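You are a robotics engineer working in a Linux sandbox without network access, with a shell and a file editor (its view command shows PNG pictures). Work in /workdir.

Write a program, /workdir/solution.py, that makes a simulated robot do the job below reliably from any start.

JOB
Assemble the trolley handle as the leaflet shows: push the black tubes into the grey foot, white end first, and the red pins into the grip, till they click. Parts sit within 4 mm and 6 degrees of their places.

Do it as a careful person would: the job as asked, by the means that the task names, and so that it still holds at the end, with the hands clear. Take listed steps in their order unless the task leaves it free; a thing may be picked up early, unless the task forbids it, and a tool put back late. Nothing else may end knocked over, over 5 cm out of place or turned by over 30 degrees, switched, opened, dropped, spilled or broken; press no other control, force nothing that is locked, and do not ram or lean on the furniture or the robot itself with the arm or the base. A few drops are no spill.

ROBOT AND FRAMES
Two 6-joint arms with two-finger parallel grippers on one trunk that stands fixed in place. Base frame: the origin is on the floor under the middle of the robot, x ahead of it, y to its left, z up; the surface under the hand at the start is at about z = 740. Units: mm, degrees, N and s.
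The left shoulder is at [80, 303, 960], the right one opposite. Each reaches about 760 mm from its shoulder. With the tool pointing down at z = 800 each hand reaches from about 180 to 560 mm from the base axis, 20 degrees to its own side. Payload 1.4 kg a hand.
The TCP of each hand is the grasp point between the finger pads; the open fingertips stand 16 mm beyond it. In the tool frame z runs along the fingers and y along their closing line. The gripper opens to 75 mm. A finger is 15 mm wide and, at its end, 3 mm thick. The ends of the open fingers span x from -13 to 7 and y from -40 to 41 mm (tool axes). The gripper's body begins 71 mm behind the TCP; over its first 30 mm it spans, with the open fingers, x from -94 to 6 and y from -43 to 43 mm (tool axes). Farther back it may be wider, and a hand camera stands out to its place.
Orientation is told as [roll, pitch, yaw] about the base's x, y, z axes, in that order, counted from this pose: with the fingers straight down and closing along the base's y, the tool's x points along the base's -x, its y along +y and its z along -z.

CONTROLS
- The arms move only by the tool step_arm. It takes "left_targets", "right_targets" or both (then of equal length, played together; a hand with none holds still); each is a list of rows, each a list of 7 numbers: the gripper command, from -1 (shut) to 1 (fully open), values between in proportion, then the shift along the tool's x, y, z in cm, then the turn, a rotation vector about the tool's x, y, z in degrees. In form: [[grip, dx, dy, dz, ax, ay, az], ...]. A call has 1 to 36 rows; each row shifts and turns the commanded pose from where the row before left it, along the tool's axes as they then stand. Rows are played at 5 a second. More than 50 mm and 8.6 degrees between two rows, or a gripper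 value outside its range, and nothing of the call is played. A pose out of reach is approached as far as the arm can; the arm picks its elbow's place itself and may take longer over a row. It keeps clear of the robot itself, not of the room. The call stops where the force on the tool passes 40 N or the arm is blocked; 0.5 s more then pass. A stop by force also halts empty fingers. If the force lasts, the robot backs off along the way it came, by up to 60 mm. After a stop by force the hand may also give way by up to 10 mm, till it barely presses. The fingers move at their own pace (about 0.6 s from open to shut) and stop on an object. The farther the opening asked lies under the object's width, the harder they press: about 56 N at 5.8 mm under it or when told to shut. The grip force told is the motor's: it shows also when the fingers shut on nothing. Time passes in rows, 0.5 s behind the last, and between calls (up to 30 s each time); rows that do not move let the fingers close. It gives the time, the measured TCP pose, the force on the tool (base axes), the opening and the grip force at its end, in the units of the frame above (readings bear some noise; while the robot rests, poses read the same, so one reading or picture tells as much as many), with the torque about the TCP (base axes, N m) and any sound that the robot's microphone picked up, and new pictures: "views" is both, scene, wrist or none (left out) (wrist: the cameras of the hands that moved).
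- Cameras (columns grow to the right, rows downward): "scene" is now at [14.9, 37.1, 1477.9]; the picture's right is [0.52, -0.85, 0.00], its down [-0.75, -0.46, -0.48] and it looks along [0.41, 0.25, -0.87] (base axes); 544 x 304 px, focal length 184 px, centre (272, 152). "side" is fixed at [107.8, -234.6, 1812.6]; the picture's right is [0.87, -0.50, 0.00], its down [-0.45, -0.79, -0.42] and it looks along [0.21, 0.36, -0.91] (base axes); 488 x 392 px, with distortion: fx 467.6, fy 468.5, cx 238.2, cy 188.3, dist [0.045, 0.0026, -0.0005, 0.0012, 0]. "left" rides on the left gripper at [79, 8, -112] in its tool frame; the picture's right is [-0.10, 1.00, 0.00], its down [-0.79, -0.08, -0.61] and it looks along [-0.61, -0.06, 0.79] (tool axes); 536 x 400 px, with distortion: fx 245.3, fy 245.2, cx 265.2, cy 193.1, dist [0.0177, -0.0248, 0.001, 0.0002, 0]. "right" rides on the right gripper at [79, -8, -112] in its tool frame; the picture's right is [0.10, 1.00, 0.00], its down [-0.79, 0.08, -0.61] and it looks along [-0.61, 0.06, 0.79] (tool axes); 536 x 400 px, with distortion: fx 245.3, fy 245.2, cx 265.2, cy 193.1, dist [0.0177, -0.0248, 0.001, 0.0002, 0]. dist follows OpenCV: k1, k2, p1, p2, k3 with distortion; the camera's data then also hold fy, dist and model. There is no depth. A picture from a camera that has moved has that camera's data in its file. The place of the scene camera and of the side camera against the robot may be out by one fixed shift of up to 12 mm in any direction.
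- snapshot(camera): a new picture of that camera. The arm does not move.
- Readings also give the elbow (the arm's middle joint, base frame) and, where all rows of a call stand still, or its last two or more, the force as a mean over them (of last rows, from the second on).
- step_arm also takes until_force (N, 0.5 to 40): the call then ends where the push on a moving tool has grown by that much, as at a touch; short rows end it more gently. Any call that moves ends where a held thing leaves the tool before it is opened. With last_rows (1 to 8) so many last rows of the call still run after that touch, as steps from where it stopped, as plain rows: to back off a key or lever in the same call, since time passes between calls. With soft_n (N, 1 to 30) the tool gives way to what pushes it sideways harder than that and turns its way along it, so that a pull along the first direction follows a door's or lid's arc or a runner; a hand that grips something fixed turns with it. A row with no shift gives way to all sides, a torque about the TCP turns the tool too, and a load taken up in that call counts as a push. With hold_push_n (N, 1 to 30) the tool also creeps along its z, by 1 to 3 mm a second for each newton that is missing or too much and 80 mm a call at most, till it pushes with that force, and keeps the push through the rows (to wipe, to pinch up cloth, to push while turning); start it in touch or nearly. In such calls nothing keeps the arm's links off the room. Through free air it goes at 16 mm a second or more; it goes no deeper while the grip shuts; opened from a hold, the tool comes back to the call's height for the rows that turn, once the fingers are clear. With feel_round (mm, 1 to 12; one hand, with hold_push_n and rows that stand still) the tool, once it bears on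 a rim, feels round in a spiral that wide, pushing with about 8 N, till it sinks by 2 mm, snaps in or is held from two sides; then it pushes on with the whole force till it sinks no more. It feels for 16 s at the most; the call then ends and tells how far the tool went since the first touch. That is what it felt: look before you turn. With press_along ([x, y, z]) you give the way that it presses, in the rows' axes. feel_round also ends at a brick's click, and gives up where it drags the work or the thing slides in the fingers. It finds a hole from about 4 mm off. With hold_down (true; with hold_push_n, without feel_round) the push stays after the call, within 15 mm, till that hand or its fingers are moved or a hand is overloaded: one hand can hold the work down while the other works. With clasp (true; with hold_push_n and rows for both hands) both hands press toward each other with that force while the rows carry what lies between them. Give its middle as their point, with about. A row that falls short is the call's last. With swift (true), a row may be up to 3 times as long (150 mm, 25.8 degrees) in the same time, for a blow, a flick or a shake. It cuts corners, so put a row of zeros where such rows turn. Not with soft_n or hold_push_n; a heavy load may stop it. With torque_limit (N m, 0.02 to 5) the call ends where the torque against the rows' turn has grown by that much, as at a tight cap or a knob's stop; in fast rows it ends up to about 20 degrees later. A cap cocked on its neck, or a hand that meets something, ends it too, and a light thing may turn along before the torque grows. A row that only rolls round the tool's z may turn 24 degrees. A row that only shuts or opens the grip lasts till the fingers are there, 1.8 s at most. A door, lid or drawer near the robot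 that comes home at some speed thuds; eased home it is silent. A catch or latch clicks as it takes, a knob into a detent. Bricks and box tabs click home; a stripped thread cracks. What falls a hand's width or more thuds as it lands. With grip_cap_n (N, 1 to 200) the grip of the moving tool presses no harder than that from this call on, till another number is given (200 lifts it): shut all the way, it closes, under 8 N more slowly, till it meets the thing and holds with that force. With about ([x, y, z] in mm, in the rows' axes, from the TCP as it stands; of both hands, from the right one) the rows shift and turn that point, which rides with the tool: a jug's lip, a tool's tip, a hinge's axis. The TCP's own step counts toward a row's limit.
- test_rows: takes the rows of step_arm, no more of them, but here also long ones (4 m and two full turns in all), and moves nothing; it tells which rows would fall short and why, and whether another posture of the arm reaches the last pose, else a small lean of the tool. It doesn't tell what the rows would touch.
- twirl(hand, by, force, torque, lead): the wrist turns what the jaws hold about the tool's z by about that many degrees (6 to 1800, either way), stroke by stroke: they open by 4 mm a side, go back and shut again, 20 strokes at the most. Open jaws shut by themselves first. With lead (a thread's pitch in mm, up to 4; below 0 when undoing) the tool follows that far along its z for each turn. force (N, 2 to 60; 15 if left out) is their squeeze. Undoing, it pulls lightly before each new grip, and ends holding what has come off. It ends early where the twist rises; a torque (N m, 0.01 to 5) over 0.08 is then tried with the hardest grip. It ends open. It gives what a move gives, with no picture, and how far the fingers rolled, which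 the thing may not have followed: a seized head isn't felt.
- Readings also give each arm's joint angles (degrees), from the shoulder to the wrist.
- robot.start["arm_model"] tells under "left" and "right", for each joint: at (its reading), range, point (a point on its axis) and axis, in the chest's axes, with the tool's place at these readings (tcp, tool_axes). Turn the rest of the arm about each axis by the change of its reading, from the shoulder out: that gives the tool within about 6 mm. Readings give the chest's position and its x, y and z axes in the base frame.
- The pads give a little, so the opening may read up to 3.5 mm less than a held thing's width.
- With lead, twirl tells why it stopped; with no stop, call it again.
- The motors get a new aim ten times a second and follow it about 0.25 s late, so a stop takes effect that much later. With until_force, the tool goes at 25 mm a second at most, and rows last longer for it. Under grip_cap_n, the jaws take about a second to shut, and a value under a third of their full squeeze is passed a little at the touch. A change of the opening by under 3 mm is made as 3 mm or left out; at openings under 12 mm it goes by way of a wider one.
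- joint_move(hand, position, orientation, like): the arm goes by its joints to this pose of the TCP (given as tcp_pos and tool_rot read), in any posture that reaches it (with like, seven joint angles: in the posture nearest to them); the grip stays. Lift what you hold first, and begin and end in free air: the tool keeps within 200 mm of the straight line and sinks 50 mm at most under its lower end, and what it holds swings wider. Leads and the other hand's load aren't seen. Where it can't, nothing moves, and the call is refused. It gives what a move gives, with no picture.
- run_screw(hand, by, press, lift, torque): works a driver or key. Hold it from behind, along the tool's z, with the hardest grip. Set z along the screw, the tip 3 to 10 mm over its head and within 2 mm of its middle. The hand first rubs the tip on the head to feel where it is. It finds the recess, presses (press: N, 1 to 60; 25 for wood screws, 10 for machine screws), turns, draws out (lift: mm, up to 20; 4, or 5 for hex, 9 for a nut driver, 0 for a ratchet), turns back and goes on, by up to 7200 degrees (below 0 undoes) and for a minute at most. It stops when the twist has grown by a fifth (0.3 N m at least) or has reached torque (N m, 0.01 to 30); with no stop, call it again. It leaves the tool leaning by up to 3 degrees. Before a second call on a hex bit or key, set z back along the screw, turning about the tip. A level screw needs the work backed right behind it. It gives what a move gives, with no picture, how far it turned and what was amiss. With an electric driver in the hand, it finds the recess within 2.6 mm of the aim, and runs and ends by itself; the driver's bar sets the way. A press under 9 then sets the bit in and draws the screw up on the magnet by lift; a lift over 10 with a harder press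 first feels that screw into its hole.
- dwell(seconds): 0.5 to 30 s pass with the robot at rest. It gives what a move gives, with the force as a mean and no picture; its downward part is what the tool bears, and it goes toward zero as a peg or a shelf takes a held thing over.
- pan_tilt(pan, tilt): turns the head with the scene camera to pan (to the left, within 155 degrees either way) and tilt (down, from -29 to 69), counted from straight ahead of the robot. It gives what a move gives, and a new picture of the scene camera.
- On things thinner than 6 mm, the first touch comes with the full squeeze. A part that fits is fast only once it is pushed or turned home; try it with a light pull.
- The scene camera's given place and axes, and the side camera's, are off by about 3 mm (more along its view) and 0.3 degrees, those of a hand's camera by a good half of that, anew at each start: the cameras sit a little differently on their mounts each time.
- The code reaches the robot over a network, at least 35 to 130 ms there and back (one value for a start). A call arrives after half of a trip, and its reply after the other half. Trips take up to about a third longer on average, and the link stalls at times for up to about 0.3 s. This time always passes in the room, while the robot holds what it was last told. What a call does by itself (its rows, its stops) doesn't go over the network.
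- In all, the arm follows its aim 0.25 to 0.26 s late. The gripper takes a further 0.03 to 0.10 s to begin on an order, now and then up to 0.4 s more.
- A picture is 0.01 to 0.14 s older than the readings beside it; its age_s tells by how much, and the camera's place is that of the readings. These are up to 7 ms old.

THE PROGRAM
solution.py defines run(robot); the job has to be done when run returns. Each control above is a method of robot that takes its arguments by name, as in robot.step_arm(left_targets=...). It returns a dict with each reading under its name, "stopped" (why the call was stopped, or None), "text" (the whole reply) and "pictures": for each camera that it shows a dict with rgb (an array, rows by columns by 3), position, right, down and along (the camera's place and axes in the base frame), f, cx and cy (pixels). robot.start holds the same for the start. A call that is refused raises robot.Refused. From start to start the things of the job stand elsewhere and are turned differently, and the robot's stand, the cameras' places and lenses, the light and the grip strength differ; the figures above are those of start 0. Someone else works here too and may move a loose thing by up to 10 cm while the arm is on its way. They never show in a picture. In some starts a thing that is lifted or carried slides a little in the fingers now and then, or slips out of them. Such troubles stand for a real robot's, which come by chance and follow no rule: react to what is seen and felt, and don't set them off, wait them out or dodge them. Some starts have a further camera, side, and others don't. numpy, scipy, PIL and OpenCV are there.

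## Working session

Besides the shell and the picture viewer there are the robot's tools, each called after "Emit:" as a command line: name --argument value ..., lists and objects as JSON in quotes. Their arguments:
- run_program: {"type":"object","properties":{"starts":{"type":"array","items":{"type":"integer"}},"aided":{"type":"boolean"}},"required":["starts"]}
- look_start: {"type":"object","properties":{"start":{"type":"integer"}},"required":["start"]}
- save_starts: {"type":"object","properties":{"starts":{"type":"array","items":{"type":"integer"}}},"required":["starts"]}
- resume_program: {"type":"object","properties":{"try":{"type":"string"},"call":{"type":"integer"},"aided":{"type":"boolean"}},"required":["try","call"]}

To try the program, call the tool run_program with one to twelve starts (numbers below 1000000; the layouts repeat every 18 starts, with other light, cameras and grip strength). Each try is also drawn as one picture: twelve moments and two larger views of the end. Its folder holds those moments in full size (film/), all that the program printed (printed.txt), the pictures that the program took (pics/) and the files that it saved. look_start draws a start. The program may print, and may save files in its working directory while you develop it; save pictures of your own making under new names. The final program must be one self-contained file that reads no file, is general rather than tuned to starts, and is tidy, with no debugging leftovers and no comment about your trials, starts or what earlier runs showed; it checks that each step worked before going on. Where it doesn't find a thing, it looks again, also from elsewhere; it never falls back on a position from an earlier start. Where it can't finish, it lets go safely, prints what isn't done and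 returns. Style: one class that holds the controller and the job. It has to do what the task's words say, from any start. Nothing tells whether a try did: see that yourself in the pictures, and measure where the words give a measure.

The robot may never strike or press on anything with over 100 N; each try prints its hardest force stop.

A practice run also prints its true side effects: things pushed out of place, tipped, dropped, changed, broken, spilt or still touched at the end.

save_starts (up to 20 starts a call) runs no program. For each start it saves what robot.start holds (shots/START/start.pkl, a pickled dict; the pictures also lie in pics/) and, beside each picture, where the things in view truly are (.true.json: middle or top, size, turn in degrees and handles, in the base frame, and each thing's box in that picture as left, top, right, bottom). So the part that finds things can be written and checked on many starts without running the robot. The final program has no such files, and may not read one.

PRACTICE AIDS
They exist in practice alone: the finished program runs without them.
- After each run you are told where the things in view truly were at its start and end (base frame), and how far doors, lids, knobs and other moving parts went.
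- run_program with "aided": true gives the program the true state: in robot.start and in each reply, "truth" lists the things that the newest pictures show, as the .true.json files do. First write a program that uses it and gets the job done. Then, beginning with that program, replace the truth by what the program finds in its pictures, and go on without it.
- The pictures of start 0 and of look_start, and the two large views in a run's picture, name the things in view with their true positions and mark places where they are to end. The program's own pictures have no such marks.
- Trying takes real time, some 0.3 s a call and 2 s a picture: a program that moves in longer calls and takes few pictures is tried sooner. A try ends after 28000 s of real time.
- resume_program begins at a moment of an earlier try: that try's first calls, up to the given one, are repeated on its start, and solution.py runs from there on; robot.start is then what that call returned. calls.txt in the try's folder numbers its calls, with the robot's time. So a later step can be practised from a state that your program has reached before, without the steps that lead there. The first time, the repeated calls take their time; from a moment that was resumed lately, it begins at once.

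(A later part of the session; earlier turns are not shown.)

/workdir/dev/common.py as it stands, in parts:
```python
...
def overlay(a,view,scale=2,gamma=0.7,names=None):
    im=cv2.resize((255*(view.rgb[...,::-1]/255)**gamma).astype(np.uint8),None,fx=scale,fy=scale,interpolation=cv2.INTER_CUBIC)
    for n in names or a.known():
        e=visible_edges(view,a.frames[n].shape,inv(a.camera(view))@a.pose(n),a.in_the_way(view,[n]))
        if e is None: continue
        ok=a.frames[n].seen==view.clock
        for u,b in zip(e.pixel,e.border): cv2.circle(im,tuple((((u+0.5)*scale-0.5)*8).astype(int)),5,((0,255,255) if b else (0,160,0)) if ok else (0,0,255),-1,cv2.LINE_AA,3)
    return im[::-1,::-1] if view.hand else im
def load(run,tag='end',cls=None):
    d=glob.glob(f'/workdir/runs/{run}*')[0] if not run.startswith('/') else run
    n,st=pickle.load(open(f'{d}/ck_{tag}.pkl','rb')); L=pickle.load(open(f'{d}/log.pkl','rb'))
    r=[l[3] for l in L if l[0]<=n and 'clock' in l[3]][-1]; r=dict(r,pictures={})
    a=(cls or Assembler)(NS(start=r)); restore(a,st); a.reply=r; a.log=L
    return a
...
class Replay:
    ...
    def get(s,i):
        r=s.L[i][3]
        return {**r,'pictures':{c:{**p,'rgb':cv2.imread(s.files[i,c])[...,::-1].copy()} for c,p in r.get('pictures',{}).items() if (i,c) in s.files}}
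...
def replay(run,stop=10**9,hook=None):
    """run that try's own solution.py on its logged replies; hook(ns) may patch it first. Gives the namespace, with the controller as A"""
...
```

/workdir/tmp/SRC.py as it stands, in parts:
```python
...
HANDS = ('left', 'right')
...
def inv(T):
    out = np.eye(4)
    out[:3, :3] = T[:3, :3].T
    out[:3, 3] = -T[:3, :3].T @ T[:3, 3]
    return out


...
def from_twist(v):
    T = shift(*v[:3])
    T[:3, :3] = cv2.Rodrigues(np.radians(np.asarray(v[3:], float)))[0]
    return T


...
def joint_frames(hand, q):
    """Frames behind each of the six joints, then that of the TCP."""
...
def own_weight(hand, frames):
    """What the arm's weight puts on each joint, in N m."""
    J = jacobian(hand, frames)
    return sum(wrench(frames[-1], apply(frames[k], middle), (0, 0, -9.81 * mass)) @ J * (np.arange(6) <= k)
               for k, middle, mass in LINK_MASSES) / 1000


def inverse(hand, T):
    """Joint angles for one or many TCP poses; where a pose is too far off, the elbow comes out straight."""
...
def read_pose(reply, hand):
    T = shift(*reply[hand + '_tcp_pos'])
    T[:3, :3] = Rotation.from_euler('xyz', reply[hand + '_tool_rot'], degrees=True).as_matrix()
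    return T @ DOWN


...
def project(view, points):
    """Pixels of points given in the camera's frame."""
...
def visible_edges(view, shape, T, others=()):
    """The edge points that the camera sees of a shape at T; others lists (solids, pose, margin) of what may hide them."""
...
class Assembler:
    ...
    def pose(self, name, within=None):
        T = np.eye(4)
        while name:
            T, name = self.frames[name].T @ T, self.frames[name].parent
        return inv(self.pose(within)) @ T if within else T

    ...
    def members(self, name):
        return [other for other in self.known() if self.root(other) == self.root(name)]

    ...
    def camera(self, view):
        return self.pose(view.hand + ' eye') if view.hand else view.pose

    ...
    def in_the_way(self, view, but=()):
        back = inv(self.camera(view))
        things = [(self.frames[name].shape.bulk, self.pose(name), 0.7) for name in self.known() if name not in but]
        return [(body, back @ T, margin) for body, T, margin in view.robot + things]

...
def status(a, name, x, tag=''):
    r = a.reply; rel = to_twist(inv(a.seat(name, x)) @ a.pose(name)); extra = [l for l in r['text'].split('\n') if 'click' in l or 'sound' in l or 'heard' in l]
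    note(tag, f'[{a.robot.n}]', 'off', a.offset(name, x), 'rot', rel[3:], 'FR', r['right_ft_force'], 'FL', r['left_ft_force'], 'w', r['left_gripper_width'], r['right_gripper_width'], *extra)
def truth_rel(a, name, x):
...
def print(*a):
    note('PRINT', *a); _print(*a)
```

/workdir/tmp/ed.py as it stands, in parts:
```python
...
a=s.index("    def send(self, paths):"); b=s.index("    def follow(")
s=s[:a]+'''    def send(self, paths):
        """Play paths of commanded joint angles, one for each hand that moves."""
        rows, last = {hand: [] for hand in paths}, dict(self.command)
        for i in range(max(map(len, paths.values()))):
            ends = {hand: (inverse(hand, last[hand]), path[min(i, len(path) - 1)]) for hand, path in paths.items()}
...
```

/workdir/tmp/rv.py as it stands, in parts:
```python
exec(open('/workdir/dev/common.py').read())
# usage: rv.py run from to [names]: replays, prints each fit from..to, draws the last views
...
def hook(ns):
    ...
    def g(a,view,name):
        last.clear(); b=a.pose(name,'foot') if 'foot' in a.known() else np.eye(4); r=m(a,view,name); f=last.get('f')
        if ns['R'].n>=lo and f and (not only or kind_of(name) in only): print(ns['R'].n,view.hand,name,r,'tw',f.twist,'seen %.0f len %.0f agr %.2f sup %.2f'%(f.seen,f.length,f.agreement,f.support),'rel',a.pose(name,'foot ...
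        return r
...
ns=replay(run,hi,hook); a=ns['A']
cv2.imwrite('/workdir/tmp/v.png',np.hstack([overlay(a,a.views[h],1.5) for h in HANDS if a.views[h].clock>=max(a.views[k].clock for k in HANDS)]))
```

Emit:
run_program --starts '[2,3,5]' --aided true

```text
start 2: the program ran to its end; ended at 880 s after 576 calls; force stops 0; side effects: none; picture: runs/027_start2/film.png
truly, at the start (base frame, mm): handle foot middle [543.0, 220.0, 753.0], turned 22.0 degrees; guide bezel middle [651.0, 332.0, 753.0], turned 16.0 degrees; inner tube middle [343.0, -202.0, 747.0], turned 4.0 degrees; inner tube middle [511.0, -90.0, 747.0], turned -2.0 degrees; hand grip middle [594.0, -425.0, 753.0], turned 122.0 degrees; outer tube middle [320.0, 194.0, 749.0], turned -2.0 degrees; outer tube middle [409.0, 244.0, 749.0], turned 2.0 degrees; lock pin middle [571.0, -194.0, 748.0], turned -114.0 degrees; lock pin middle [452.0, -325.0, 748.0], turned 159.0 degrees; pin block middle [378.0, -415.0, 750.0], turned -90.0 degrees
truly, at the end (base frame, mm): handle foot middle [460.0, 255.0, 753.0], turned -4.0 degrees; guide bezel middle [444.0, 37.0, 753.0], turned -4.0 degrees; inner tube middle [589.0, -272.0, 747.0], turned -35.0 degrees; inner tube middle [385.0, 122.0, 753.0], turned -4.0 degrees; hand grip middle [594.0, -425.0, 753.0], turned 122.0 degrees; outer tube middle [387.0, 152.0, 753.0], turned -4.0 degrees; outer tube middle [517.0, 143.0, 753.0], turned -4.0 degrees; lock pin middle [571.0, -194.0, 748.0], turned -114.0 degrees; lock pin middle [452.0, -325.0, 748.0], turned 159.0 degrees; leaflet middle [817.0, 43.0, 873.0], turned -103.0 degrees; pin block middle [378.0, -415.0, 750.0], turned -90.0 degrees
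Trouble: the inner 1 is not home
Trouble: the inner 1 is not home
Trouble: the inner 1 is not home
Trouble: the inner 1 is not home
Trouble: the inner 1 is not home
Trouble: the inner 1 is not home
EXC Trouble('the inner 1 is not home') drive:1824 > body:1861 > attempt:1743 > fit_next:1760 > join:1733

start 3: the program ran to its end; ended at 2044 s after 1499 calls; force stops 0; side effects: none; picture: runs/027_start3/film.png
truly, at the start (base frame, mm): handle foot middle [507.0, 272.0, 753.0], turned 3.0 degrees; guide bezel middle [515.0, 407.0, 753.0], turned -31.0 degrees; inner tube middle [300.0, -167.0, 747.0], turned 6.0 degrees; inner tube middle [480.0, -142.0, 747.0], turned -14.0 degrees; hand grip middle [687.0, -431.0, 753.0], turned 56.0 degrees; outer tube middle [280.0, 231.0, 749.0], turned -6.0 degrees; outer tube middle [344.0, 164.0, 749.0], turned -2.0 degrees; lock pin middle [481.0, -322.0, 748.0], turned -113.0 degrees; lock pin middle [613.0, -303.0, 748.0], turned 116.0 degrees; pin block middle [328.0, -365.0, 750.0], turned -90.0 degrees
truly, at the end (base frame, mm): handle foot middle [497.0, 248.0, 753.0], turned -4.0 degrees; guide bezel middle [484.0, 29.0, 753.0], turned -3.0 degrees; inner tube middle [554.0, 107.0, 753.0], turned -3.0 degrees; inner tube middle [424.0, 115.0, 753.0], turned -3.0 degrees; hand grip middle [481.0, -35.0, 753.0], turned -93.0 degrees; outer tube middle [555.0, 137.0, 753.0], turned -4.0 degrees; outer tube middle [426.0, 145.0, 753.0], turned -4.0 degrees; lock pin middle [481.0, -322.0, 748.0], turned -113.0 degrees; lock pin middle [547.0, -12.0, 772.0], turned -84.0 degrees; leaflet middle [786.0, 107.0, 873.0], turned -83.0 degrees; pin block middle [328.0, -365.0, 750.0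], turned -90.0 degrees
Trouble: the inner 2 is not home
Trouble: the inner 2 is not home
Trouble: the inner 1 is not home
Trouble: the grip does not find its way in
Trouble: the grip has moved
Trouble: the grip has moved
Trouble: the grip does not find its way in
Trouble: no way to press the pin 1
Trouble: no way to press the pin 1
Trouble: no way to press the pin 1
Trouble: no way to press the pin 1
Trouble: no way to press the pin 1
Trouble: no way to press the pin 1
EXC Trouble('no way to press the pin 1') drive:1824 > body:1861 > attempt:1743 > fit_next:1760 > join:1723 > snap_home:1639

start 5: the program ran to its end; ended at 1602 s after 1146 calls; force stops 0; side effects: th pin1 is still touched; picture: runs/027_start5/film.png
truly, at the start (base frame, mm): handle foot middle [463.0, 338.0, 753.0], turned 18.0 degrees; guide bezel middle [390.0, 504.0, 753.0], turned 17.0 degrees; inner tube middle [242.0, -12.0, 747.0], turned 9.0 degrees; inner tube middle [359.0, -69.0, 747.0], turned 10.0 degrees; hand grip middle [443.0, -338.0, 753.0], turned 66.0 degrees; outer tube middle [242.0, 363.0, 749.0], turned 5.0 degrees; outer tube middle [324.0, 217.0, 749.0], turned -2.0 degrees; lock pin middle [476.0, -121.0, 748.0], turned 160.0 degrees; lock pin middle [377.0, 107.0, 748.0], turned -169.0 degrees; pin block middle [278.0, -265.0, 750.0], turned -90.0 degrees
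truly, at the end (base frame, mm): handle foot middle [385.0, 307.0, 753.0], turned -3.0 degrees; guide bezel middle [373.0, 89.0, 753.0], turned -3.0 degrees; inner tube middle [313.0, 174.0, 753.0], turned -3.0 degrees; inner tube middle [443.0, 167.0, 753.0], turned -3.0 degrees; hand grip middle [370.0, 25.0, 753.0], turned -93.0 degrees; outer tube middle [314.0, 204.0, 753.0], turned -3.0 degrees; outer tube middle [444.0, 197.0, 753.0], turned -3.0 degrees; lock pin middle [476.0, -121.0, 748.0], turned 160.0 degrees; lock pin middle [554.0, 91.0, 798.0], turned 114.0 degrees; leaflet middle [726.0, 74.0, 873.0], turned -100.0 degrees; pin block middle [278.0, -265.0, 750.0], turned -90.0 degrees
Trouble: the inner 2 is not home
Trouble: the inner 2 is not home
Trouble: the grip does not find its way in
Trouble: the pin 1 has shifted in the fingers
Trouble: the pin 1 has moved
Trouble: the pin 1 has moved
Trouble: the pin 1 has shifted in the fingers
Trouble: the pin 1 has shifted in the fingers
Trouble: the pin 1 has shifted in the fingers
EXC Trouble('the pin 1 has shifted in the fingers') drive:1824 > body:1861 > attempt:1742 > recover:1752 > let_go:1383 > lay_down:1363 > check_hold:1313
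```

```bash
cd /workdir; for s in 2 3 5; do echo == $s; grep -h "^press\|^review\|^CK\|Trouble" -A0 runs/027_start$s/notes.txt | grep -v '^--' | cut -c1-130 | head -32; done; grep -A1 "^review" runs/027_start2/notes.txt | cut -c1-200 | head -12
```

```text
== 2
CK survey call 39 t 70.1
CK foot call 78 t 128.3
press [143] 18 skew [ 0. -7.] stroke 2.9 tips [ 1.1  2.1 -1.1] SNAP
CK 0outer call 148 t 232.0
press [241] 18 skew [ 0. -7.] stroke 2.2 tips [ 2.5  1.4 -1.3] 
press [253] 23 skew [-3.2 -5.4] stroke 4.3 tips [1.8 2.2 0.9] SNAP
CK 1outer call 258 t 409.3
review bezel 1.0
CK 2bezel call 332 t 523.1
review inner 1 5.0
PRINT Trouble: the inner 1 is not home
review inner 1 4.1
review inner 1 3.7
PRINT Trouble: the inner 1 is not home
review inner 1 3.5
review inner 1 3.0
PRINT Trouble: the inner 1 is not home
review inner 1 3.4
review inner 1 2.6
PRINT Trouble: the inner 1 is not home
review inner 1 2.7
review inner 1 4.2
PRINT Trouble: the inner 1 is not home
review inner 1 4.4
review inner 1 3.5
PRINT Trouble: the inner 1 is not home
PRINT EXC Trouble('the inner 1 is not home') drive:1824 > body:1861 > attempt:1743 > fit_next:1760 > join:1733
CK end call 576 t 879.9
== 3
CK survey call 39 t 69.6
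CK foot call 63 t 103.1
press [136] 18 skew [ 0. -7.] stroke 2.0 tips [ 3.   1.2 -1.4] 
press [147] 23 skew [-3.8 -5.3] stroke 3.0 tips [0.2 2.  3.2] SNAP
CK 0outer call 152 t 235.6
press [325] 18 skew [ 0. -7.] stroke 2.0 tips [ 1.4  1.8 -0.9] 
press [334] 23 skew [-1.8 -5.9] stroke 2.4 tips [0.3 5.  0.9] SNAP
CK 1outer call 339 t 495.8
review bezel 1.6
CK 2bezel call 410 t 607.1
review inner 2 3.2
PRINT Trouble: the inner 2 is not home
review inner 2 2.9
review inner 2 3.3
PRINT Trouble: the inner 2 is not home
review inner 2 3.2
review inner 2 2.2
CK 3inner call 540 t 805.5
review inner 1 3.4
PRINT Trouble: the inner 1 is not home
review inner 1 3.2
review inner 1 -0.2
CK 4inner call 652 t 972.4
PRINT Trouble: the grip does not find its way in
PRINT Trouble: the grip has moved
PRINT Trouble: the grip has moved
PRINT Trouble: the grip does not find its way in
review grip -0.1
CK 5grip call 1393 t 1897.9
PRINT Trouble: no way to press the pin 1
review pin 1 11.3
PRINT Trouble: no way to press the pin 1
== 5
CK survey call 39 t 74.8
CK foot call 116 t 141.5
press [203] 18 skew [ 0. -7.] stroke 2.3 tips [ 1.2  0.8 -1.6] SNAP
CK 0outer call 208 t 279.2
press [346] 18 skew [ 0. -7.] stroke 3.1 tips [4.8 4.4 2.4] SNAP
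CK 1outer call 351 t 481.8
review bezel 0.8
CK 2bezel call 442 t 623.7
review inner 2 4.1
PRINT Trouble: the inner 2 is not home
review inner 2 4.7
review inner 2 3.4
PRINT Trouble: the inner 2 is not home
review inner 2 3.1
review inner 2 0.6
CK 3inner call 578 t 824.4
review inner 1 1.2
CK 4inner call 646 t 936.2
PRINT Trouble: the grip does not find its way in
review grip -1.0
CK 5grip call 1047 t 1450.2
PRINT Trouble: the pin 1 has shifted in the fingers
PRINT Trouble: the pin 1 has moved
PRINT Trouble: the pin 1 has moved
PRINT Trouble: the pin 1 has shifted in the fingers
PRINT Trouble: the pin 1 has shifted in the fingers
PRINT Trouble: the pin 1 has shifted in the fingers
PRINT EXC Trouble('the pin 1 has shifted in the fingers') drive:1824 > body:1861 > attempt:1742 > recover:1752 > let_go:1383 > lay
CK end call 1146 t 1601.7
review bezel 1.0
     true [   0.2 -217.5    0. ] yaw -4.0 -4.0 z [740.0, 766.0] [740.0, 766.0] est [  -0.1 -219.1    0.2] sd [0.24, 0.86, 0.26, 0.14, 0.21, 0.12]
--
review inner 1 5.0
     true [ -64.5 -137.8    0. ] yaw -4.0 -4.0 z [746.0, 759.0] [740.0, 766.0] est [ -65.2 -142.2   -0. ] sd [0.27, 0.65, 0.3, 0.15, 0.3, 0.14]
--
review inner 1 4.1
     true [ -64.5 -137.8    0. ] yaw -4.0 -4.0 z [746.0, 759.0] [740.0, 766.0] est [ -65.1 -141.3   -0. ] sd [0.26, 0.59, 0.3, 0.15, 0.3, 0.13]
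--
review inner 1 3.7
     true [ -65.6 -136.9    0. ] yaw -4.0 -4.0 z [746.0, 759.0] [740.0, 766.0] est [ -64.9 -140.9   -0. ] sd [0.27, 0.65, 0.3, 0.15, 0.3, 0.13]
--
```

```bash
cd /workdir && grep -n "release\|review" runs/027_start2/notes.txt | sed -n '12,22p' | cut -c1-100; cat > tmp/rw.py <<'E'
exec(open('/workdir/dev/common.py').read())
# usage: rw.py run hand name scale half n1 n2 ...: replays and draws crops round a thing right after the studies at these calls
run,hand0,name,scale,half=sys.argv[1],sys.argv[2],sys.argv[3],float(sys.argv[4]),int(sys.argv[5]); calls=list(map(int,sys.argv[6:])); ims={}
def hook(ns):
    A=ns['Assembler']; st=A.study; ft=A.fit; last={}
    def fit(a,view,n,*k,**kw):
        r=ft(a,view,n,*k,**kw)
        if ns['R'].n in calls and view.hand==hand0 and r and (n==name or '*' in os.environ.get('ALL','')): print(ns['R'].n,n,'tw',r.twist,'seen %.0f len %.0f agr %.2f sup %.2f'%(r.seen,r.length,r.agreement,r.support))
        return r
    def g(a,hand,first=()):
        v=st(a,hand,first)
        if ns['R'].n in calls and hand==hand0:
            im=overlay(a,v,scale); e=visible_edges(v,a.frames[name].shape,inv(a.camera(v))@a.pose(name),a.in_the_way(v,[name]))
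            c=e.pixel.mean(0) if e is not None else project(v,(inv(a.camera(v))@a.pose(name))[:3,3]); c=((v.size-1-c)*scale).astype(int)
            ims[ns['R'].n]=np.pad(im,((half,half),(half,half),(0,0)))[max(c[1],0):max(c[1],0)+2*half,max(c[0],0):max(c[0],0)+2*half]
            print(ns['R'].n,'rel',{n[:2]+n[-1]:a.pose(n,'foot')[:3,3].round(1).tolist() for n in a.members('foot')[1:]})
        return v
    A.study=g; A.fit=fit; ns['print']=lambda *a:None
ns=replay(run,max(calls),hook)
cv2.imwrite('/workdir/tmp/v.png',np.hstack([i for i in ims.values() if i.shape[0]==2*half]))
E
python3 - <<'E'
import pickle
L=pickle.load(open('/workdir/runs/027_start2/log.pkl','rb'))
print([n for n,name,kw,r in L if 'right' in r.get('pictures',{}) and 325<n<420])
E
```

```text
80:review bezel 1.0
86:[350 550s] release right
102:[395 623s] release right
110:[409 650s] release right
111:[412 655s] release left
112:review inner 1 5.0
118:review inner 1 4.1
126:[444 696s] release right
127:[447 701s] release left
128:review inner 1 3.7
134:review inner 1 3.5
[332, 337, 339, 343, 346, 354, 357, 359, 364, 367, 381, 386, 388, 392, 401, 403, 418]
```

```bash
cd /workdir && ALL='*' python3 tmp/rw.py 027_start2 right "inner 1" 3 330 418 | cut -c1-220
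```

```text
418 foot tw [ 0.5 -0.7 -0.4 -0.1 -0.  -0. ] seen 44 len 44 agr 1.00 sup 0.84
418 outer 1 tw [ 1.8 -0.   0.2  0.  -0.1  0.1] seen 91 len 140 agr 1.00 sup 0.69
418 outer 2 tw [-0.4 -0.4 -2.1 -0.1  0.3  0.4] seen 48 len 51 agr 0.78 sup 0.19
418 bezel tw [-3.  -1.3 -2.   0.2 -0.4 -1. ] seen 271 len 799 agr 0.98 sup 0.63
418 inner 1 tw [-0.8 -2.5  0.4 -0.1 -0.1 -0.1] seen 225 len 294 agr 0.99 sup 0.90
418 rel {'ou1': [-65.1, -106.9, -0.0], 'ou2': [65.4, -107.3, -0.1], 'bel': [-0.1, -218.7, 0.2], 'in1': [-65.2, -142.2, -0.0]}
```

View /workdir/tmp/v.png

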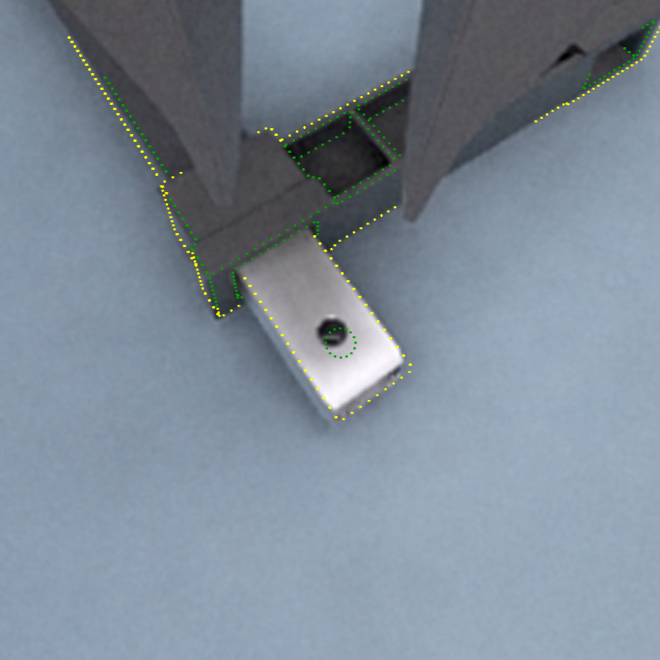

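```bash
cd /workdir && awk '/CK 4inner/{f=1} f' runs/027_start5/notes.txt | head -48 | cut -c1-175
```

```text
CK 4inner call 646 t 936.2
[646 936s] join grip 0
[646 936s] fetch grip
[647 936s] shift_part right grip
[649 940s] grasp right grip
[668 977s] release right
[672 983s] grasp right grip
[684 1001s] grasp left foot
[696 1018s] engage grip 0
     true [  -1.  -325.5    3. ] yaw -93.0 -3.0 z [742.0, 770.0] [740.0, 766.0] est [  -2.5 -324.3    5.2] sd [0.36, 0.35, 0.49, 0.32, 0.29, 0.16]
     true [   1.5 -314.4    1. ] yaw -93.0 -3.0 z [740.0, 768.0] [740.0, 766.0] est [   0.1 -313.7    3. ] sd [0.33, 0.33, 0.46, 0.3, 0.29, 0.15]
     true [   1.5 -314.4    1. ] yaw -92.0 -3.0 z [740.0, 768.0] [740.0, 766.0] est [   0.  -314.1    3.1] sd [0.33, 0.31, 0.45, 0.29, 0.28, 0.15]
     true [   1.5 -314.4    1. ] yaw -92.0 -3.0 z [740.0, 768.0] [740.0, 766.0] est [   0.  -314.2    3. ] sd [0.33, 0.31, 0.45, 0.29, 0.28, 0.15]
shove 26 0 [721] off [-0.2 29.3  3. ] rot [-0.5  0.2 -0.2] FR [-1.6, -2.0, 6.6] FL [-0.4, 0.8, 18.5] w 35.3 32.3
shove 21 0.3 [722] off [ 0.6 27.7  3.1] rot [-0.8  0.4 -0.5] FR [-2.3, -2.2, 6.7] FL [-2.3, 1.1, 16.5] w 35.3 32.3
     true [   3.3 -312.3    1. ] yaw -93.0 -3.0 z [740.0, 768.0] [740.0, 766.0] est [   1.8 -311.3    2.6] sd [0.33, 0.34, 0.48, 0.31, 0.32, 0.16]
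shove 35 0 [724] off [ 3.3 31.8  3.6] rot [ 0.9  0.  -0.6] FR [1.2, 1.7, 4.3] FL [-2.5, 0.3, 17.1] w 35.3 32.3
     true [   3.4 -313.3    2. ] yaw -93.0 -3.0 z [740.0, 769.0] [740.0, 766.0] est [   1.2 -313.     3.5] sd [0.33, 0.34, 0.48, 0.32, 0.33, 0.16]
     true [   3.5 -315.2    1. ] yaw -93.0 -3.0 z [740.0, 769.0] [740.0, 766.0] est [   1.4 -314.2    3.2] sd [0.33, 0.33, 0.46, 0.31, 0.29, 0.15]
     true [   2.6 -316.3    1. ] yaw -93.0 -3.0 z [740.0, 768.0] [740.0, 766.0] est [   0.5 -315.1    2.9] sd [0.33, 0.32, 0.46, 0.3, 0.28, 0.15]
     true [   1.6 -316.4    1. ] yaw -93.0 -3.0 z [740.0, 768.0] [740.0, 766.0] est [   0.4 -315.     2.7] sd [0.32, 0.31, 0.45, 0.29, 0.28, 0.14]
shove 26 0 [749] off [ 0.4 31.3  2. ] rot [-0.8  0.   0.3] FR [-0.1, -2.3, 8.8] FL [-1.4, 1.1, 16.2] w 35.3 32.3
shove 21 0.3 [750] off [ 0.9 29.1  0.5] rot [-1.6  0.2 -0.3] FR [-1.9, -2.9, 6.9] FL [-3.1, 0.1, 15.9] w 35.3 32.3
     true [   2.3 -312.3    0. ] yaw -93.0 -3.0 z [740.0, 766.0] [740.0, 766.0] est [   2.  -311.8    1.6] sd [0.33, 0.34, 0.48, 0.31, 0.33, 0.16]
shove 35 0 [752] off [ 3.8 31.8  2.8] rot [ 0.4 -0.  -0.3] FR [1.1, 2.3, 4.1] FL [-2.8, 0.2, 17.8] w 35.3 32.3
     true [   1.4 -313.4    1. ] yaw -93.0 -3.0 z [740.0, 769.0] [740.0, 766.0] est [   1.1 -313.1    3.2] sd [0.33, 0.34, 0.47, 0.3, 0.32, 0.16]
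     true [   1.5 -314.4    2. ] yaw -92.0 -3.0 z [740.0, 769.0] [740.0, 766.0] est [   0.4 -314.1    3.4] sd [0.32, 0.32, 0.46, 0.29, 0.28, 0.15]
     true [   1.5 -314.4    1. ] yaw -92.0 -3.0 z [740.0, 769.0] [740.0, 766.0] est [   0.5 -313.8    3.2] sd [0.32, 0.31, 0.45, 0.28, 0.28, 0.15]
     true [   0.5 -314.4    1. ] yaw -93.0 -3.0 z [740.0, 769.0] [740.0, 766.0] est [   0.2 -314.7    3.2] sd [0.32, 0.31, 0.45, 0.28, 0.28, 0.15]
shove 26 0 [777] off [-1.5 30.8  2.1] rot [-1.   0.1  0.2] FR [-1.4, -2.4, 8.5] FL [-2.6, -0.3, 17.7] w 35.3 32.3
shove 21 0.3 [778] off [-1.1 28.4  1.8] rot [-1.9  0.4  0.1] FR [1.0, -0.5, 9.5] FL [-1.4, 0.7, 18.7] w 35.3 32.3
     true [   1.4 -313.4    0. ] yaw -93.0 -3.0 z [740.0, 766.0] [740.0, 766.0] est [   1.  -312.2    1.5] sd [0.33, 0.33, 0.47, 0.3, 0.32, 0.16]
shove 35 0 [780] off [ 1.1 33.8  2.3] rot [ 0.3  0.  -0.4] FR [2.2, 1.0, 5.6] FL [-0.4, 0.9, 17.6] w 35.3 32.3
     true [  -0.5 -314.5    2. ] yaw -93.0 -3.0 z [740.0, 769.0] [740.0, 766.0] est [  -0.8 -314.7    3.1] sd [0.33, 0.33, 0.47, 0.3, 0.32, 0.16]
     true [  -0.5 -315.5    1. ] yaw -92.0 -3.0 z [740.0, 768.0] [740.0, 766.0] est [  -0.9 -315.2    2.7] sd [0.32, 0.32, 0.45, 0.29, 0.28, 0.15]
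     true [   0.5 -315.4    1. ] yaw -92.0 -3.0 z [740.0, 769.0] [740.0, 766.0] est [  -0.6 -315.3    2.8] sd [0.32, 0.31, 0.44, 0.28, 0.28, 0.15]
     true [   0.5 -315.4    1. ] yaw -93.0 -3.0 z [740.0, 769.0] [740.0, 766.0] est [   0.1 -315.4    2.8] sd [0.32, 0.3, 0.44, 0.27, 0.28, 0.14]
shove 26 0 [805] off [-0.3 31.1  2.3] rot [-0.4  0.4 -0.2] FR [-2.9, -2.5, 11.8] FL [-0.4, 1.4, 18.8] w 35.3 32.3
shove 21 0.3 [806] off [ 0.3 29.7  1.1] rot [-1.1  0.6 -0.6] FR [-3.3, -2.6, 10.5] FL [0.4, 0.4, 19.4] w 35.3 32.3
     true [   2.5 -314.3    1. ] yaw -94.0 -3.0 z [740.0, 767.0] [740.0, 766.0] est [   2.  -313.     1.7] sd [0.33, 0.33, 0.46, 0.3, 0.31, 0.16]
shove 35 0 [808] off [ 4.2 32.9  3.2] rot [ 1.   0.2 -0.8] FR [1.6, 1.5, 7.5] FL [0.6, 1.7, 18.3] w 35.3 32.3
     true [   2.5 -314.3    2. ] yaw -94.0 -3.0 z [740.0, 770.0] [740.0, 766.0] est [   2.  -314.4    3.4] sd [0.33, 0.32, 0.46, 0.3, 0.32, 0.16]
     true [   2.5 -314.3    1. ] yaw -93.0 -3.0 z [740.0, 769.0] [740.0, 766.0] est [   1.9 -313.2    3.3] sd [0.32, 0.32, 0.46, 0.29, 0.29, 0.15]
     true [   1.5 -314.4    1. ] yaw -93.0 -3.0 z [740.0, 769.0] [740.0, 766.0] est [   1.8 -313.5    3.6] sd [0.32, 0.31, 0.45, 0.28, 0.28, 0.15]
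     true [   1.5 -314.4    1. ] yaw -93.0 -3.0 z [740.0, 769.0] [740.0, 766.0] est [   1.3 -314.2    3.6] sd [0.32, 0.3, 0.45, 0.28, 0.28, 0.14]
shove 26 0 [833] off [ 1.1 31.1  2.7] rot [-1.  -0.7  0. ] FR [0.6, -1.2, 11.3] FL [0.0, 0.8, 17.3] w 35.3 32.5
shove 21 0.3 [834] off [ 1.6 30.8  1.9] rot [-1.5 -0.7 -0.1] FR [1.5, -2.7, 11.7] FL [-4.1, 1.5, 18.6] w 35.3 32.5
     true [   1.4 -313.4    0. ] yaw -93.0 -3.0 z [740.0, 766.0] [740.0, 766.0] est [   1.1 -313.3    2.3] sd [0.33, 0.33, 0.47, 0.3, 0.32, 0.16]
```

```bash
cd /workdir && python3 - <<'E'
import pickle
L=pickle.load(open('/workdir/runs/027_start5/log.pkl','rb'))
print([n for n,name,kw,r in L if 'right' in r.get('pictures',{}) and 646<n<730])
print([t for t in L[0][3]['truth'] if t['name'] in('hand grip','lock pin','guide bezel')])
E
ALL='*' python3 tmp/rw.py 027_start5 right "grip" 2 400 678 714 | cut -c1-220
```

```text
[652, 654, 658, 662, 672, 675, 677, 681, 684, 697, 703, 709, 715, 723, 725]
[{'name': 'guide bezel', 'centre': [390.0, 504.0, 753.0], 'size': [168.0, 26.0, 30.0], 'yaw': 17.0, 'tilt': 90, 'foot_top_z': [740.0, 766.0]}, {'name': 'hand grip', 'centre': [443.0, -338.0, 753.0], 'size': [81.0, 161.0, 26.0], 'yaw': 66.0, 'tilt': 0, 'foot_top_z': [740.0, 766.0]}, {'name': 'lock pin', 'centre': [476.0, -121.0, 748.0], 'size': [15.0, 15.0, 31.0], 'yaw': 160.0, 'tilt': 93, 'foot_top_z': [740.0, 756.0]}, {'name': 'lock pin', 'centre': [377.0, 107.0, 748.0], 'size': [15.0, 15.0, 31.0], 'yaw': -169.0, 'tilt': 93, 'foot_top_z': [740.0, 756.0]}]Traceback (most recent call last):
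  File "/workdir/tmp/rw.py", line 20, in <module>
    cv2.imwrite('/workdir/tmp/v.png',np.hstack([i for i in ims.values() if i.shape[0]==2*half]))
                                     ~~~~~~~~~^^^^^^^^^^^^^^^^^^^^^^^^^^^^^^^^^^^^^^^^^^^^^^^^^
    return _nx.concatenate(arrs, 1, dtype=dtype, casting=casting)
           ~~~~~~~~~~~~~~~^^^^^^^^^^^^^^^^^^^^^^^^^^^^^^^^^^^^^^^
ValueError: need at least one array to concatenate
```

```bash
cd /workdir && ALL='*' python3 tmp/rw.py 027_start5 right "grip" 2 380 675 715 | cut -c1-220
```

```text
675 grip tw [ 0.1 -0.5  0.  -0.  -0.2  0.1] seen 1025 len 1193 agr 0.98 sup 0.90
675 block tw [ 0.1  0.2 -0.2  0.  -0.  -0.1] seen 156 len 239 agr 1.00 sup 1.00
675 bezel tw [ 1.1 -0.2 -0.2  0.1  0.1 -0.2] seen 349 len 1376 agr 0.99 sup 0.52
675 inner 2 tw [ 0.4 -0.1  0.1 -0.  -0.  -0. ] seen 147 len 276 agr 0.77 sup 0.79
675 outer 1 tw [ 0.4  0.1  0.1  0.   0.  -0.1] seen 22 len 22 agr 1.00 sup 1.00
675 inner 1 tw [-0.1  0.1 -0.1  0.  -0.   0. ] seen 0 len 29 agr 0.00 sup 1.00
675 outer 2 tw [ 0.   0.  -0.3  0.   0.1 -0. ] seen 348 len 607 agr 1.00 sup 0.89
675 pin 2 tw [ 0.3  0.1 -0.   0.  -0.  -0.1] seen 70 len 87 agr 1.00 sup 0.68
675 rel {'ou1': [-65.0, -107.3, -0.0], 'ou2': [65.3, -107.5, -0.1], 'bel': [-0.2, -218.2, 0.2], 'in1': [65.0, -138.6, 0.0], 'in2': [-65.0, -138.6, -0.0]}
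715 outer 2 tw [ 0.7  0.  -0.1  0.1  0.1  0. ] seen 337 len 498 agr 1.00 sup 0.83
715 bezel tw [ 0.2 -0.2 -0.3  0.2  0.2 -0.2] seen 384 len 1706 agr 0.91 sup 0.74
715 inner 1 tw [-0.   0.1 -0.1  0.1 -0.  -0. ] seen 7 len 58 agr 1.00 sup 1.00
715 inner 2 tw [ 0.3 -0.4  0.2 -0.1  0.  -0.1] seen 123 len 329 agr 1.00 sup 1.00
715 grip tw [-0.  -0.1  0.  -0.4  0.1 -0. ] seen 873 len 1174 agr 1.00 sup 0.87
715 rel {'ou1': [-65.0, -107.4, -0.1], 'ou2': [65.3, -107.5, -0.2], 'bel': [-0.3, -218.1, 0.2], 'in1': [65.0, -138.5, 0.0], 'in2': [-64.8, -139.7, 0.0]}
```

View /workdir/tmp/v.png

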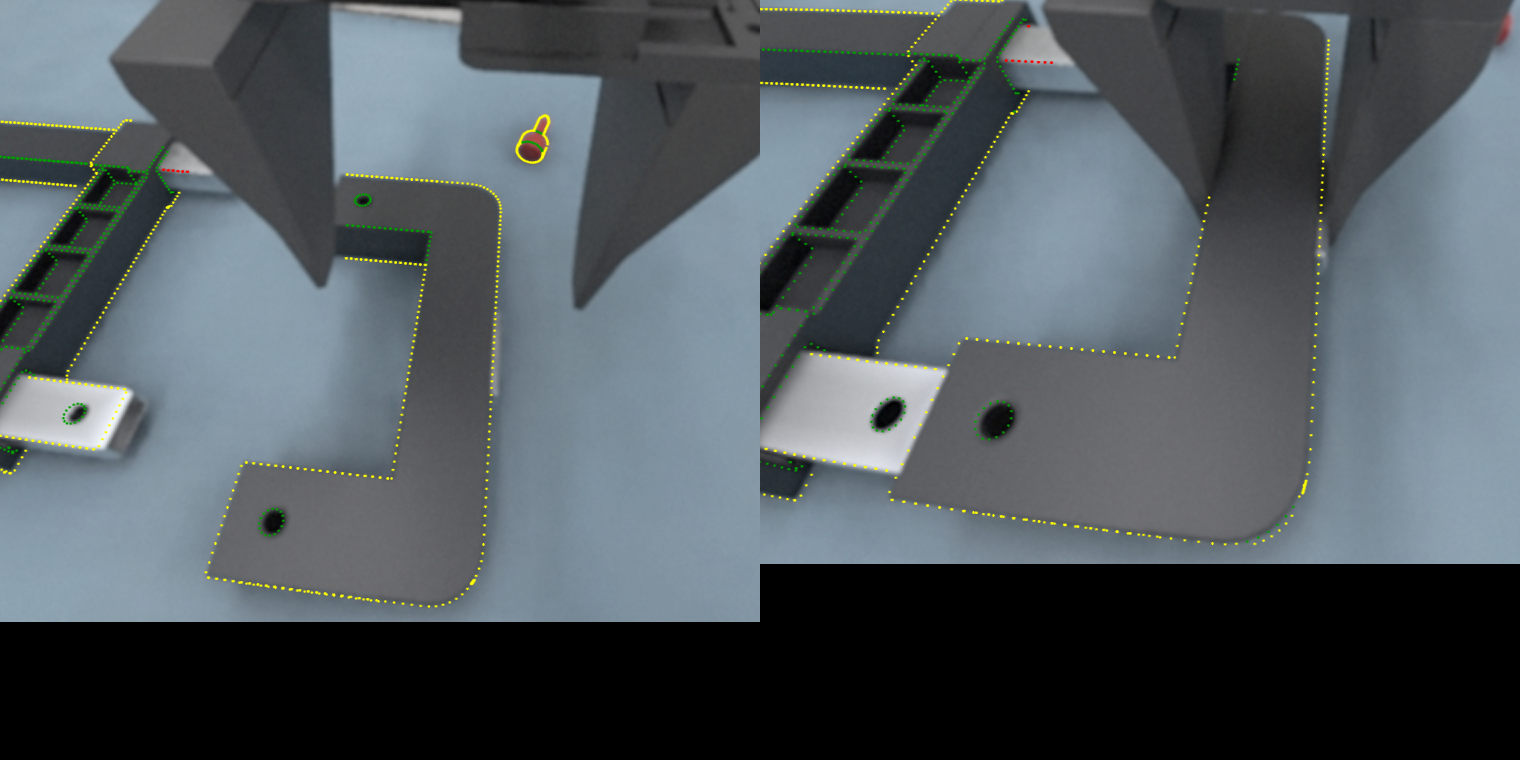

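```bash
cd /workdir && cat > tmp/t.py <<'E'
exec(open('/workdir/dev/common.py').read())
B=[]
def hook(ns):
    A=ns['Assembler']; st=A.settle
    def g(a,hand,*k,**kw):
        n=ns['R'].n; st(a,hand,*k,**kw); B.append(np.r_[n,ns['R'].n-n,a.frames[hand].bias,a.reply[hand+'_ft_force']])
    A.settle=g; ns['print']=lambda *a:None
ns=replay('027_start5',650,hook)
B=np.array(B); np.set_printoptions(precision=2)
print(len(B),np.bincount(B[:,1].astype(int))); print(np.percentile(B[:,2:],[1,5,50,95,99],axis=0))
E
python3 tmp/t.py; awk '/CK 5grip/{f=1} f' runs/027_start5/notes.txt | head -24 | cut -c1-175;  awk '/CK 5grip/{f=1} f' runs/027_start3/notes.txt | head -32 | cut -c1-175
```

```text
70 [23 18 11  4 14]
[[-0.28 -0.55 -0.76 -0.54 -0.32 -0.33 -2.87 -1.6  -1.99]
 [-0.22 -0.47 -0.64 -0.34 -0.21 -0.27 -1.56 -1.25 -1.25]
 [-0.07  0.03  0.01  0.   -0.01 -0.1  -0.05 -0.1   0.2 ]
 [ 0.06  0.38  0.45  0.39  0.05  0.06  1.61  1.25  1.92]
 [ 0.12  0.49  0.86  0.58  0.07  0.08  2.26  1.86  4.02]]
CK 5grip call 1047 t 1450.2
[1047 1450s] join pin 1 65.0
[1047 1450s] fetch pin 1
[1047 1450s] shift_part left pin 1
[1049 1456s] grasp left pin 1
PRINT Trouble: the pin 1 has shifted in the fingers
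[1067 1478s] recover
[1077 1490s] release left
[1081 1495s] search
[1081 1495s] join pin 1 65.0
[1081 1495s] fetch pin 1
[1081 1495s] shift_part left pin 1
[1081 1495s] grasp left pin 1
PRINT Trouble: the pin 1 has moved
[1089 1504s] recover
[1089 1504s] release left
[1091 1508s] search
[1097 1520s] overview
[1103 1534s] join pin 1 65.0
[1103 1534s] fetch pin 1
[1103 1534s] shift_part left pin 1
[1105 1540s] grasp left pin 1
PRINT Trouble: the pin 1 has moved
[1114 1552s] recover
CK 5grip call 1393 t 1897.9
[1393 1898s] join pin 1 65.0
[1393 1898s] fetch pin 1
[1395 1902s] grasp right pin 1
[1413 1933s] engage pin 1 65.0
     true [  70.  -255.7   47. ] yaw -83.0 -4.0 z [784.0, 816.0] [740.0, 766.0] est [  67.7 -255.3   44.8] sd [0.37, 3.0, 1.2, 3.54, 0.49, 0.38]
     true [  69.2 -257.8   36. ] yaw -84.0 -4.0 z [773.0, 805.0] [740.0, 766.0] est [  66.6 -257.9   33.7] sd [0.36, 2.9, 1.18, 3.53, 0.5, 0.39]
     true [  67.2 -257.9   36. ] yaw -84.0 -4.0 z [772.0, 805.0] [740.0, 766.0] est [  65.4 -257.7   32.8] sd [0.37, 2.84, 1.17, 3.53, 0.51, 0.4]
shove 18 0 [1426] off [-2.  25.1 -0.9] rot [-0.2 -0.1  0.5] FR [-2.2, -1.0, 0.2] FL [-0.2, 0.9, 1.0] w 48.5 13.2
     true [  69.1 -256.8   35. ] yaw -84.0 -4.0 z [772.0, 804.0] [740.0, 766.0] est [  67.  -256.8   32.1] sd [0.38, 2.78, 1.17, 3.56, 0.53, 0.42]
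shove 28 0 [1428] off [ 0.9 24.4  0.1] rot [-0.   0.  -0.2] FR [1.2, 0.4, -1.0] FL [0.3, 0.6, 0.0] w 48.5 13.2
     true [  66.2 -258.    34. ] yaw -84.0 -4.0 z [771.0, 804.0] [740.0, 766.0] est [  63.7 -257.9   31.7] sd [0.39, 2.73, 1.17, 3.59, 0.55, 0.44]
     true [  67.2 -257.9   35. ] yaw -84.0 -4.0 z [772.0, 804.0] [740.0, 766.0] est [  65.  -257.5   32.4] sd [0.39, 2.67, 1.16, 3.58, 0.56, 0.45]
shove 18 0 [1433] off [-1.8 24.3 -0.7] rot [-0.2  0.   0.6] FR [-1.4, -0.1, 1.3] FL [0.4, -0.2, -0.2] w 48.5 13.2
     true [  69.1 -256.8   35. ] yaw -84.0 -4.0 z [772.0, 804.0] [740.0, 766.0] est [  66.5 -256.7   31.7] sd [0.39, 2.64, 1.17, 3.61, 0.57, 0.47]
shove 28 0 [1435] off [ 0.  27.2 -0.2] rot [-0.1  0.   0.1] FR [2.7, 0.5, -0.7] FL [1.3, -0.6, -0.6] w 48.5 13.2
     true [  66.1 -257.    37. ] yaw -84.0 -4.0 z [774.0, 806.0] [740.0, 766.0] est [  64.  -257.5   34.4] sd [0.4, 2.6, 1.17, 3.64, 0.59, 0.49]
     true [  68.1 -256.9   38. ] yaw -83.0 -4.0 z [775.0, 807.0] [740.0, 766.0] est [  65.5 -257.1   35.3] sd [0.39, 2.53, 1.16, 3.64, 0.6, 0.51]
     true [  68.2 -257.9   38. ] yaw -83.0 -4.0 z [775.0, 807.0] [740.0, 766.0] est [  65.5 -258.1   34.3] sd [0.39, 2.51, 1.16, 3.63, 0.61, 0.51]
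     true [  66.2 -258.    37. ] yaw -83.0 -4.0 z [774.0, 806.0] [740.0, 766.0] est [  63.3 -258.5   33.8] sd [0.39, 2.48, 1.16, 3.63, 0.62, 0.52]
shove 18 0 [1460] off [-1.2 21.8  0.6] rot [-0.2  0.1  0.4] FR [-1.0, -0.4, 0.8] FL [0.6, 0.7, 0.5] w 48.5 13.2
shove 14 0.3 [1461] off [-2.3 18.2 -0.4] rot [-0.1  0.1  0.5] FR [-0.1, -0.6, 1.4] FL [0.2, 0.2, 0.6] w 48.5 13.2
shove 8 0.8 [1462] off [-2.3 17.7 -2.5] rot [-0.7 -0.1  0.4] FR [-3.9, -0.8, 2.2] FL [-0.9, 0.2, 0.3] w 48.5 13.2
     true [  70.1 -256.7   29. ] yaw -84.0 -4.0 z [766.0, 797.0] [740.0, 766.0] est [  67.5 -256.9   25.6] sd [0.42, 2.47, 1.18, 3.73, 0.65, 0.56]
shove 28 0 [1464] off [ 2.4 22.2 -0. ] rot [-0.3 -0.1 -0.9] FR [0.1, 0.2, -1.4] FL [0.9, 0.4, 1.2] w 48.5 13.2
     true [  65.2 -258.1   32. ] yaw -83.0 -4.0 z [769.0, 801.0] [740.0, 766.0] est [  62.4 -258.1   29.4] sd [0.43, 2.43, 1.19, 3.76, 0.66, 0.58]
     true [  65.1 -257.1   36. ] yaw -83.0 -4.0 z [773.0, 805.0] [740.0, 766.0] est [  62.6 -257.3   32.6] sd [0.42, 2.41, 1.18, 3.75, 0.67, 0.59]
shove 18 0 [1471] off [-0.5 23.7 -1.4] rot [-0.2  0.   0.6] FR [0.4, 0.3, -0.6] FL [-0.1, 0.4, -0.1] w 48.5 13.2
shove 14 0.3 [1472] off [-0.2 18.8 -1.3] rot [-0.1 -0.3  0.8] FR [-4.1, -1.2, -0.1] FL [1.3, 0.0, -0.8] w 48.5 13.2
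shove 8 0.8 [1473] off [-1.5 12.9  0.2] rot [-0.1  0.2  0.3] FR [-3.6, -0.5, 0.9] FL [0.3, -0.8, -0.2] w 48.5 13.2
     true [  67.  -255.9   23. ] yaw -84.0 -4.0 z [760.0, 792.0] [740.0, 766.0] est [  65.1 -256.4   20.3] sd [0.43, 2.36, 1.2, 3.84, 0.7, 0.62]
[1474 2010s] slide pin 1 65.0 5
```

```bash
cd /workdir && cat > dev/fric.py <<'E'
exec(open('/workdir/dev/common.py').read())
def extract(d):
    L=pickle.load(open(d+'/log.pkl','rb')); out=[]
    cmd={h:read_pose(L[0][3],h) for h in HANDS}; prev={h:inverse(h,cmd[h]) for h in HANDS}
    for n,name,kw,r in L[1:]:
        if name!='step_arm': continue
        for h in HANDS:
            rows=kw.get(h+'_targets'); q=inverse(h,read_pose(r,h))
            if rows:
                path=[inverse(h,cmd[h])]
                for row in rows:
                    cmd[h]=cmd[h]@from_twist(np.multiply(row[1:],(10,10,10,1,1,1))); path.append(inverse(h,cmd[h]))
                if r['stopped'] or 'out of reach' in r['text']: cmd[h]=read_pose(r,h)
                else:
                    out.append(dict(n=n,h=h,path=np.array(path),q0=prev[h],q=q,tau=own_weight(h,joint_frames(h,q)),z=read_pose(r,h)[2,3],grip=rows[-1][0],w=r[h+'_gripper_width'],F=r[h+'_ft_force']))
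            prev[h]=q
    return out
if __name__=='__main__':
    D={d.split('/')[-1]:extract(d) for d in sorted(glob.glob('/workdir/runs/02[0-9]_start*')) if os.path.exists(d+'/log.pkl') and pickle.load(open(d+'/log.pkl','rb'))[0][0]==0}
    pickle.dump(D,open('/workdir/tmp/fric.pkl','wb')); print({k:len(v) for k,v in D.items()})
E
python3 dev/fric.py; cat > tmp/t.py <<'E'
import pickle,numpy as np
np.set_printoptions(precision=2,suppress=True,linewidth=200)
D=pickle.load(open('/workdir/tmp/fric.pkl','rb'))
S={}
for k,v in D.items(): S.setdefault(k.split('_')[1],[]).extend(v)
def last_run(p):
    d=np.diff(p); s=0; tot=0
    for x in d[::-1]:
        if abs(x)<1e-3: continue
        if s==0: s=np.sign(x)
        if np.sign(x)!=s: break
        tot+=x
    return tot
for j in range(6):
    print('joint',j+1)
    for s,v in sorted(S.items()):
        o=''
        for h in ('left','right'):
            X=[];Y=[]
            for e in v:
                if e['h']!=h or e['z']<785 or (e['grip']==-1 and e['w']>3): continue
                m=last_run(e['path'][:,j])
                if abs(m)<2.5: continue
                t=e['tau'][j]; X.append([1,t,np.sign(m),np.sign(m)*abs(t)]); Y.append(e['path'][-1,j]-e['q'][j])
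            if len(Y)<15: continue
            X=np.array(X);Y=np.array(Y)
            if j in(0,4,5): X=X[:,[0,2]]
            c=np.linalg.lstsq(X,Y,rcond=None)[0]; o+=f' {h} n{len(Y)} {c} rms {np.std(Y-X@c):.2f}'
        if o: print('  ',s,o)
E
python3 tmp/t.py
```

```text
{'020_start0': 119, '020_start1': 165, '020_start2': 166, '020_start4': 183, '021_start0': 149, '021_start2': 134, '021_start3': 108, '021_start5': 21, '023_start2': 265, '023_start3': 239, '023_start4': 328, '023_start5': 211, '024_start2': 296, '024_start3': 691, '024_start4': 406, '024_start5': 378, '025_start2': 2, '026_start2': 444, '026_start3': 714, '026_start5': 1543, '027_start2': 556, '027_start3': 1658, '027_start5': 1170}
joint 1
   start0  left n18 [-0.07  0.22] rms 0.10 right n20 [-0.06  0.17] rms 0.08
   start2  left n85 [-0.05  0.21] rms 0.16 right n82 [0.02 0.23] rms 0.13
   start3  left n80 [0.06 0.18] rms 0.24 right n82 [0.18 0.2 ] rms 0.43
   start4  left n55 [0.01 0.18] rms 0.12 right n45 [-0.08  0.23] rms 0.10
   start5  left n97 [0.03 0.14] rms 0.51 right n85 [-0.01  0.2 ] rms 0.45
joint 2
   start0  left n23 [ 0.02 -0.02 -0.2   0.09] rms 0.14 right n20 [ 0.35 -0.04  0.16  0.06] rms 0.12
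   start1  left n17 [-0.02 -0.05  0.14  0.04] rms 0.45
   start2  left n168 [ 0.28 -0.05 -0.24  0.11] rms 0.29 right n142 [-0.29  0.01  0.21  0.05] rms 0.47
   start3  left n143 [-0.53  0.01  0.23  0.06] rms 0.59 right n161 [-0.09 -0.01  0.18  0.06] rms 0.93
   start4  left n92 [ 0.18 -0.02  0.09  0.06] rms 0.18 right n57 [ 0.11 -0.03  0.28  0.05] rms 0.21
   start5  left n169 [ 0.22 -0.08  0.32  0.05] rms 0.78 right n128 [-0.79  0.11  0.07  0.07] rms 1.32
joint 3
   start0  left n22 [-0.69  0.12 -0.54  0.21] rms 0.17 right n25 [-0.08 -0.04  3.37 -0.61] rms 0.35
   start1  left n16 [ 2.85 -0.6   0.25  0.03] rms 0.42 right n15 [ 1.49 -0.37 -0.37  0.14] rms 0.53
   start2  left n164 [ 1.17 -0.23  0.08  0.06] rms 0.48 right n129 [-2.81  0.54  1.08 -0.11] rms 0.93
   start3  left n138 [ 1.22 -0.26 -1.47  0.39] rms 0.69 right n148 [-1.98  0.42 -0.49  0.17] rms 1.05
   start4  left n90 [-0.55  0.13  0.75 -0.09] rms 0.53 right n61 [ 0.01 -0.01  1.48 -0.23] rms 0.34
   start5  left n161 [-2.52  0.57 -0.81  0.28] rms 0.82 right n122 [-2.07  0.32  2.11 -0.33] rms 1.63
joint 4
   start0  left n20 [-0.02 -0.24  0.31  0.27] rms 0.22 right n24 [-0.09  0.18  0.37 -0.27] rms 0.29
   start1  left n15 [-0.04  0.87  0.47  0.25] rms 0.30
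   start2  left n160 [-0.19  0.24  0.17  0.39] rms 0.30 right n145 [ 0.43 -0.65  0.83 -0.89] rms 1.32
   start3  left n142 [ 0.49 -0.54  0.22  0.14] rms 0.92 right n156 [-0.16  1.02  0.26  0.28] rms 1.04
   start4  left n80 [-0.1  -0.69  0.21  0.42] rms 0.38 right n50 [-0.04 -0.37  0.32  0.32] rms 0.28
   start5  left n165 [ 0.2  -0.68  0.18  0.43] rms 0.51 right n116 [ 1.18 -1.32 -0.4   1.1 ] rms 1.68
joint 5
   start0  right n22 [-0.03  0.4 ] rms 0.14
   start2  left n70 [-0.01  0.31] rms 0.22 right n88 [0.03 0.38] rms 0.31
   start3  left n48 [1.1  1.07] rms 1.31 right n71 [0.49 0.54] rms 1.10
   start4  left n35 [-0.02  0.24] rms 0.12 right n42 [-0.09  0.38] rms 0.18
   start5  left n64 [0.29 0.4 ] rms 1.08 right n64 [0.2  0.52] rms 0.70
joint 6
   start0  left n17 [-0.09  0.26] rms 0.18 right n20 [-0.02  0.34] rms 0.15
   start2  left n88 [-0.03  0.31] rms 0.24 right n79 [-0.    0.31] rms 0.22
   start3  left n68 [0.12 0.26] rms 0.38 right n91 [0.17 0.24] rms 0.54
   start4  left n59 [-0.11  0.26] rms 0.19 right n39 [-0.07  0.27] rms 0.16
   start5  left n91 [-0.06  0.24] rms 0.53 right n83 [-0.    0.28] rms 0.47
```

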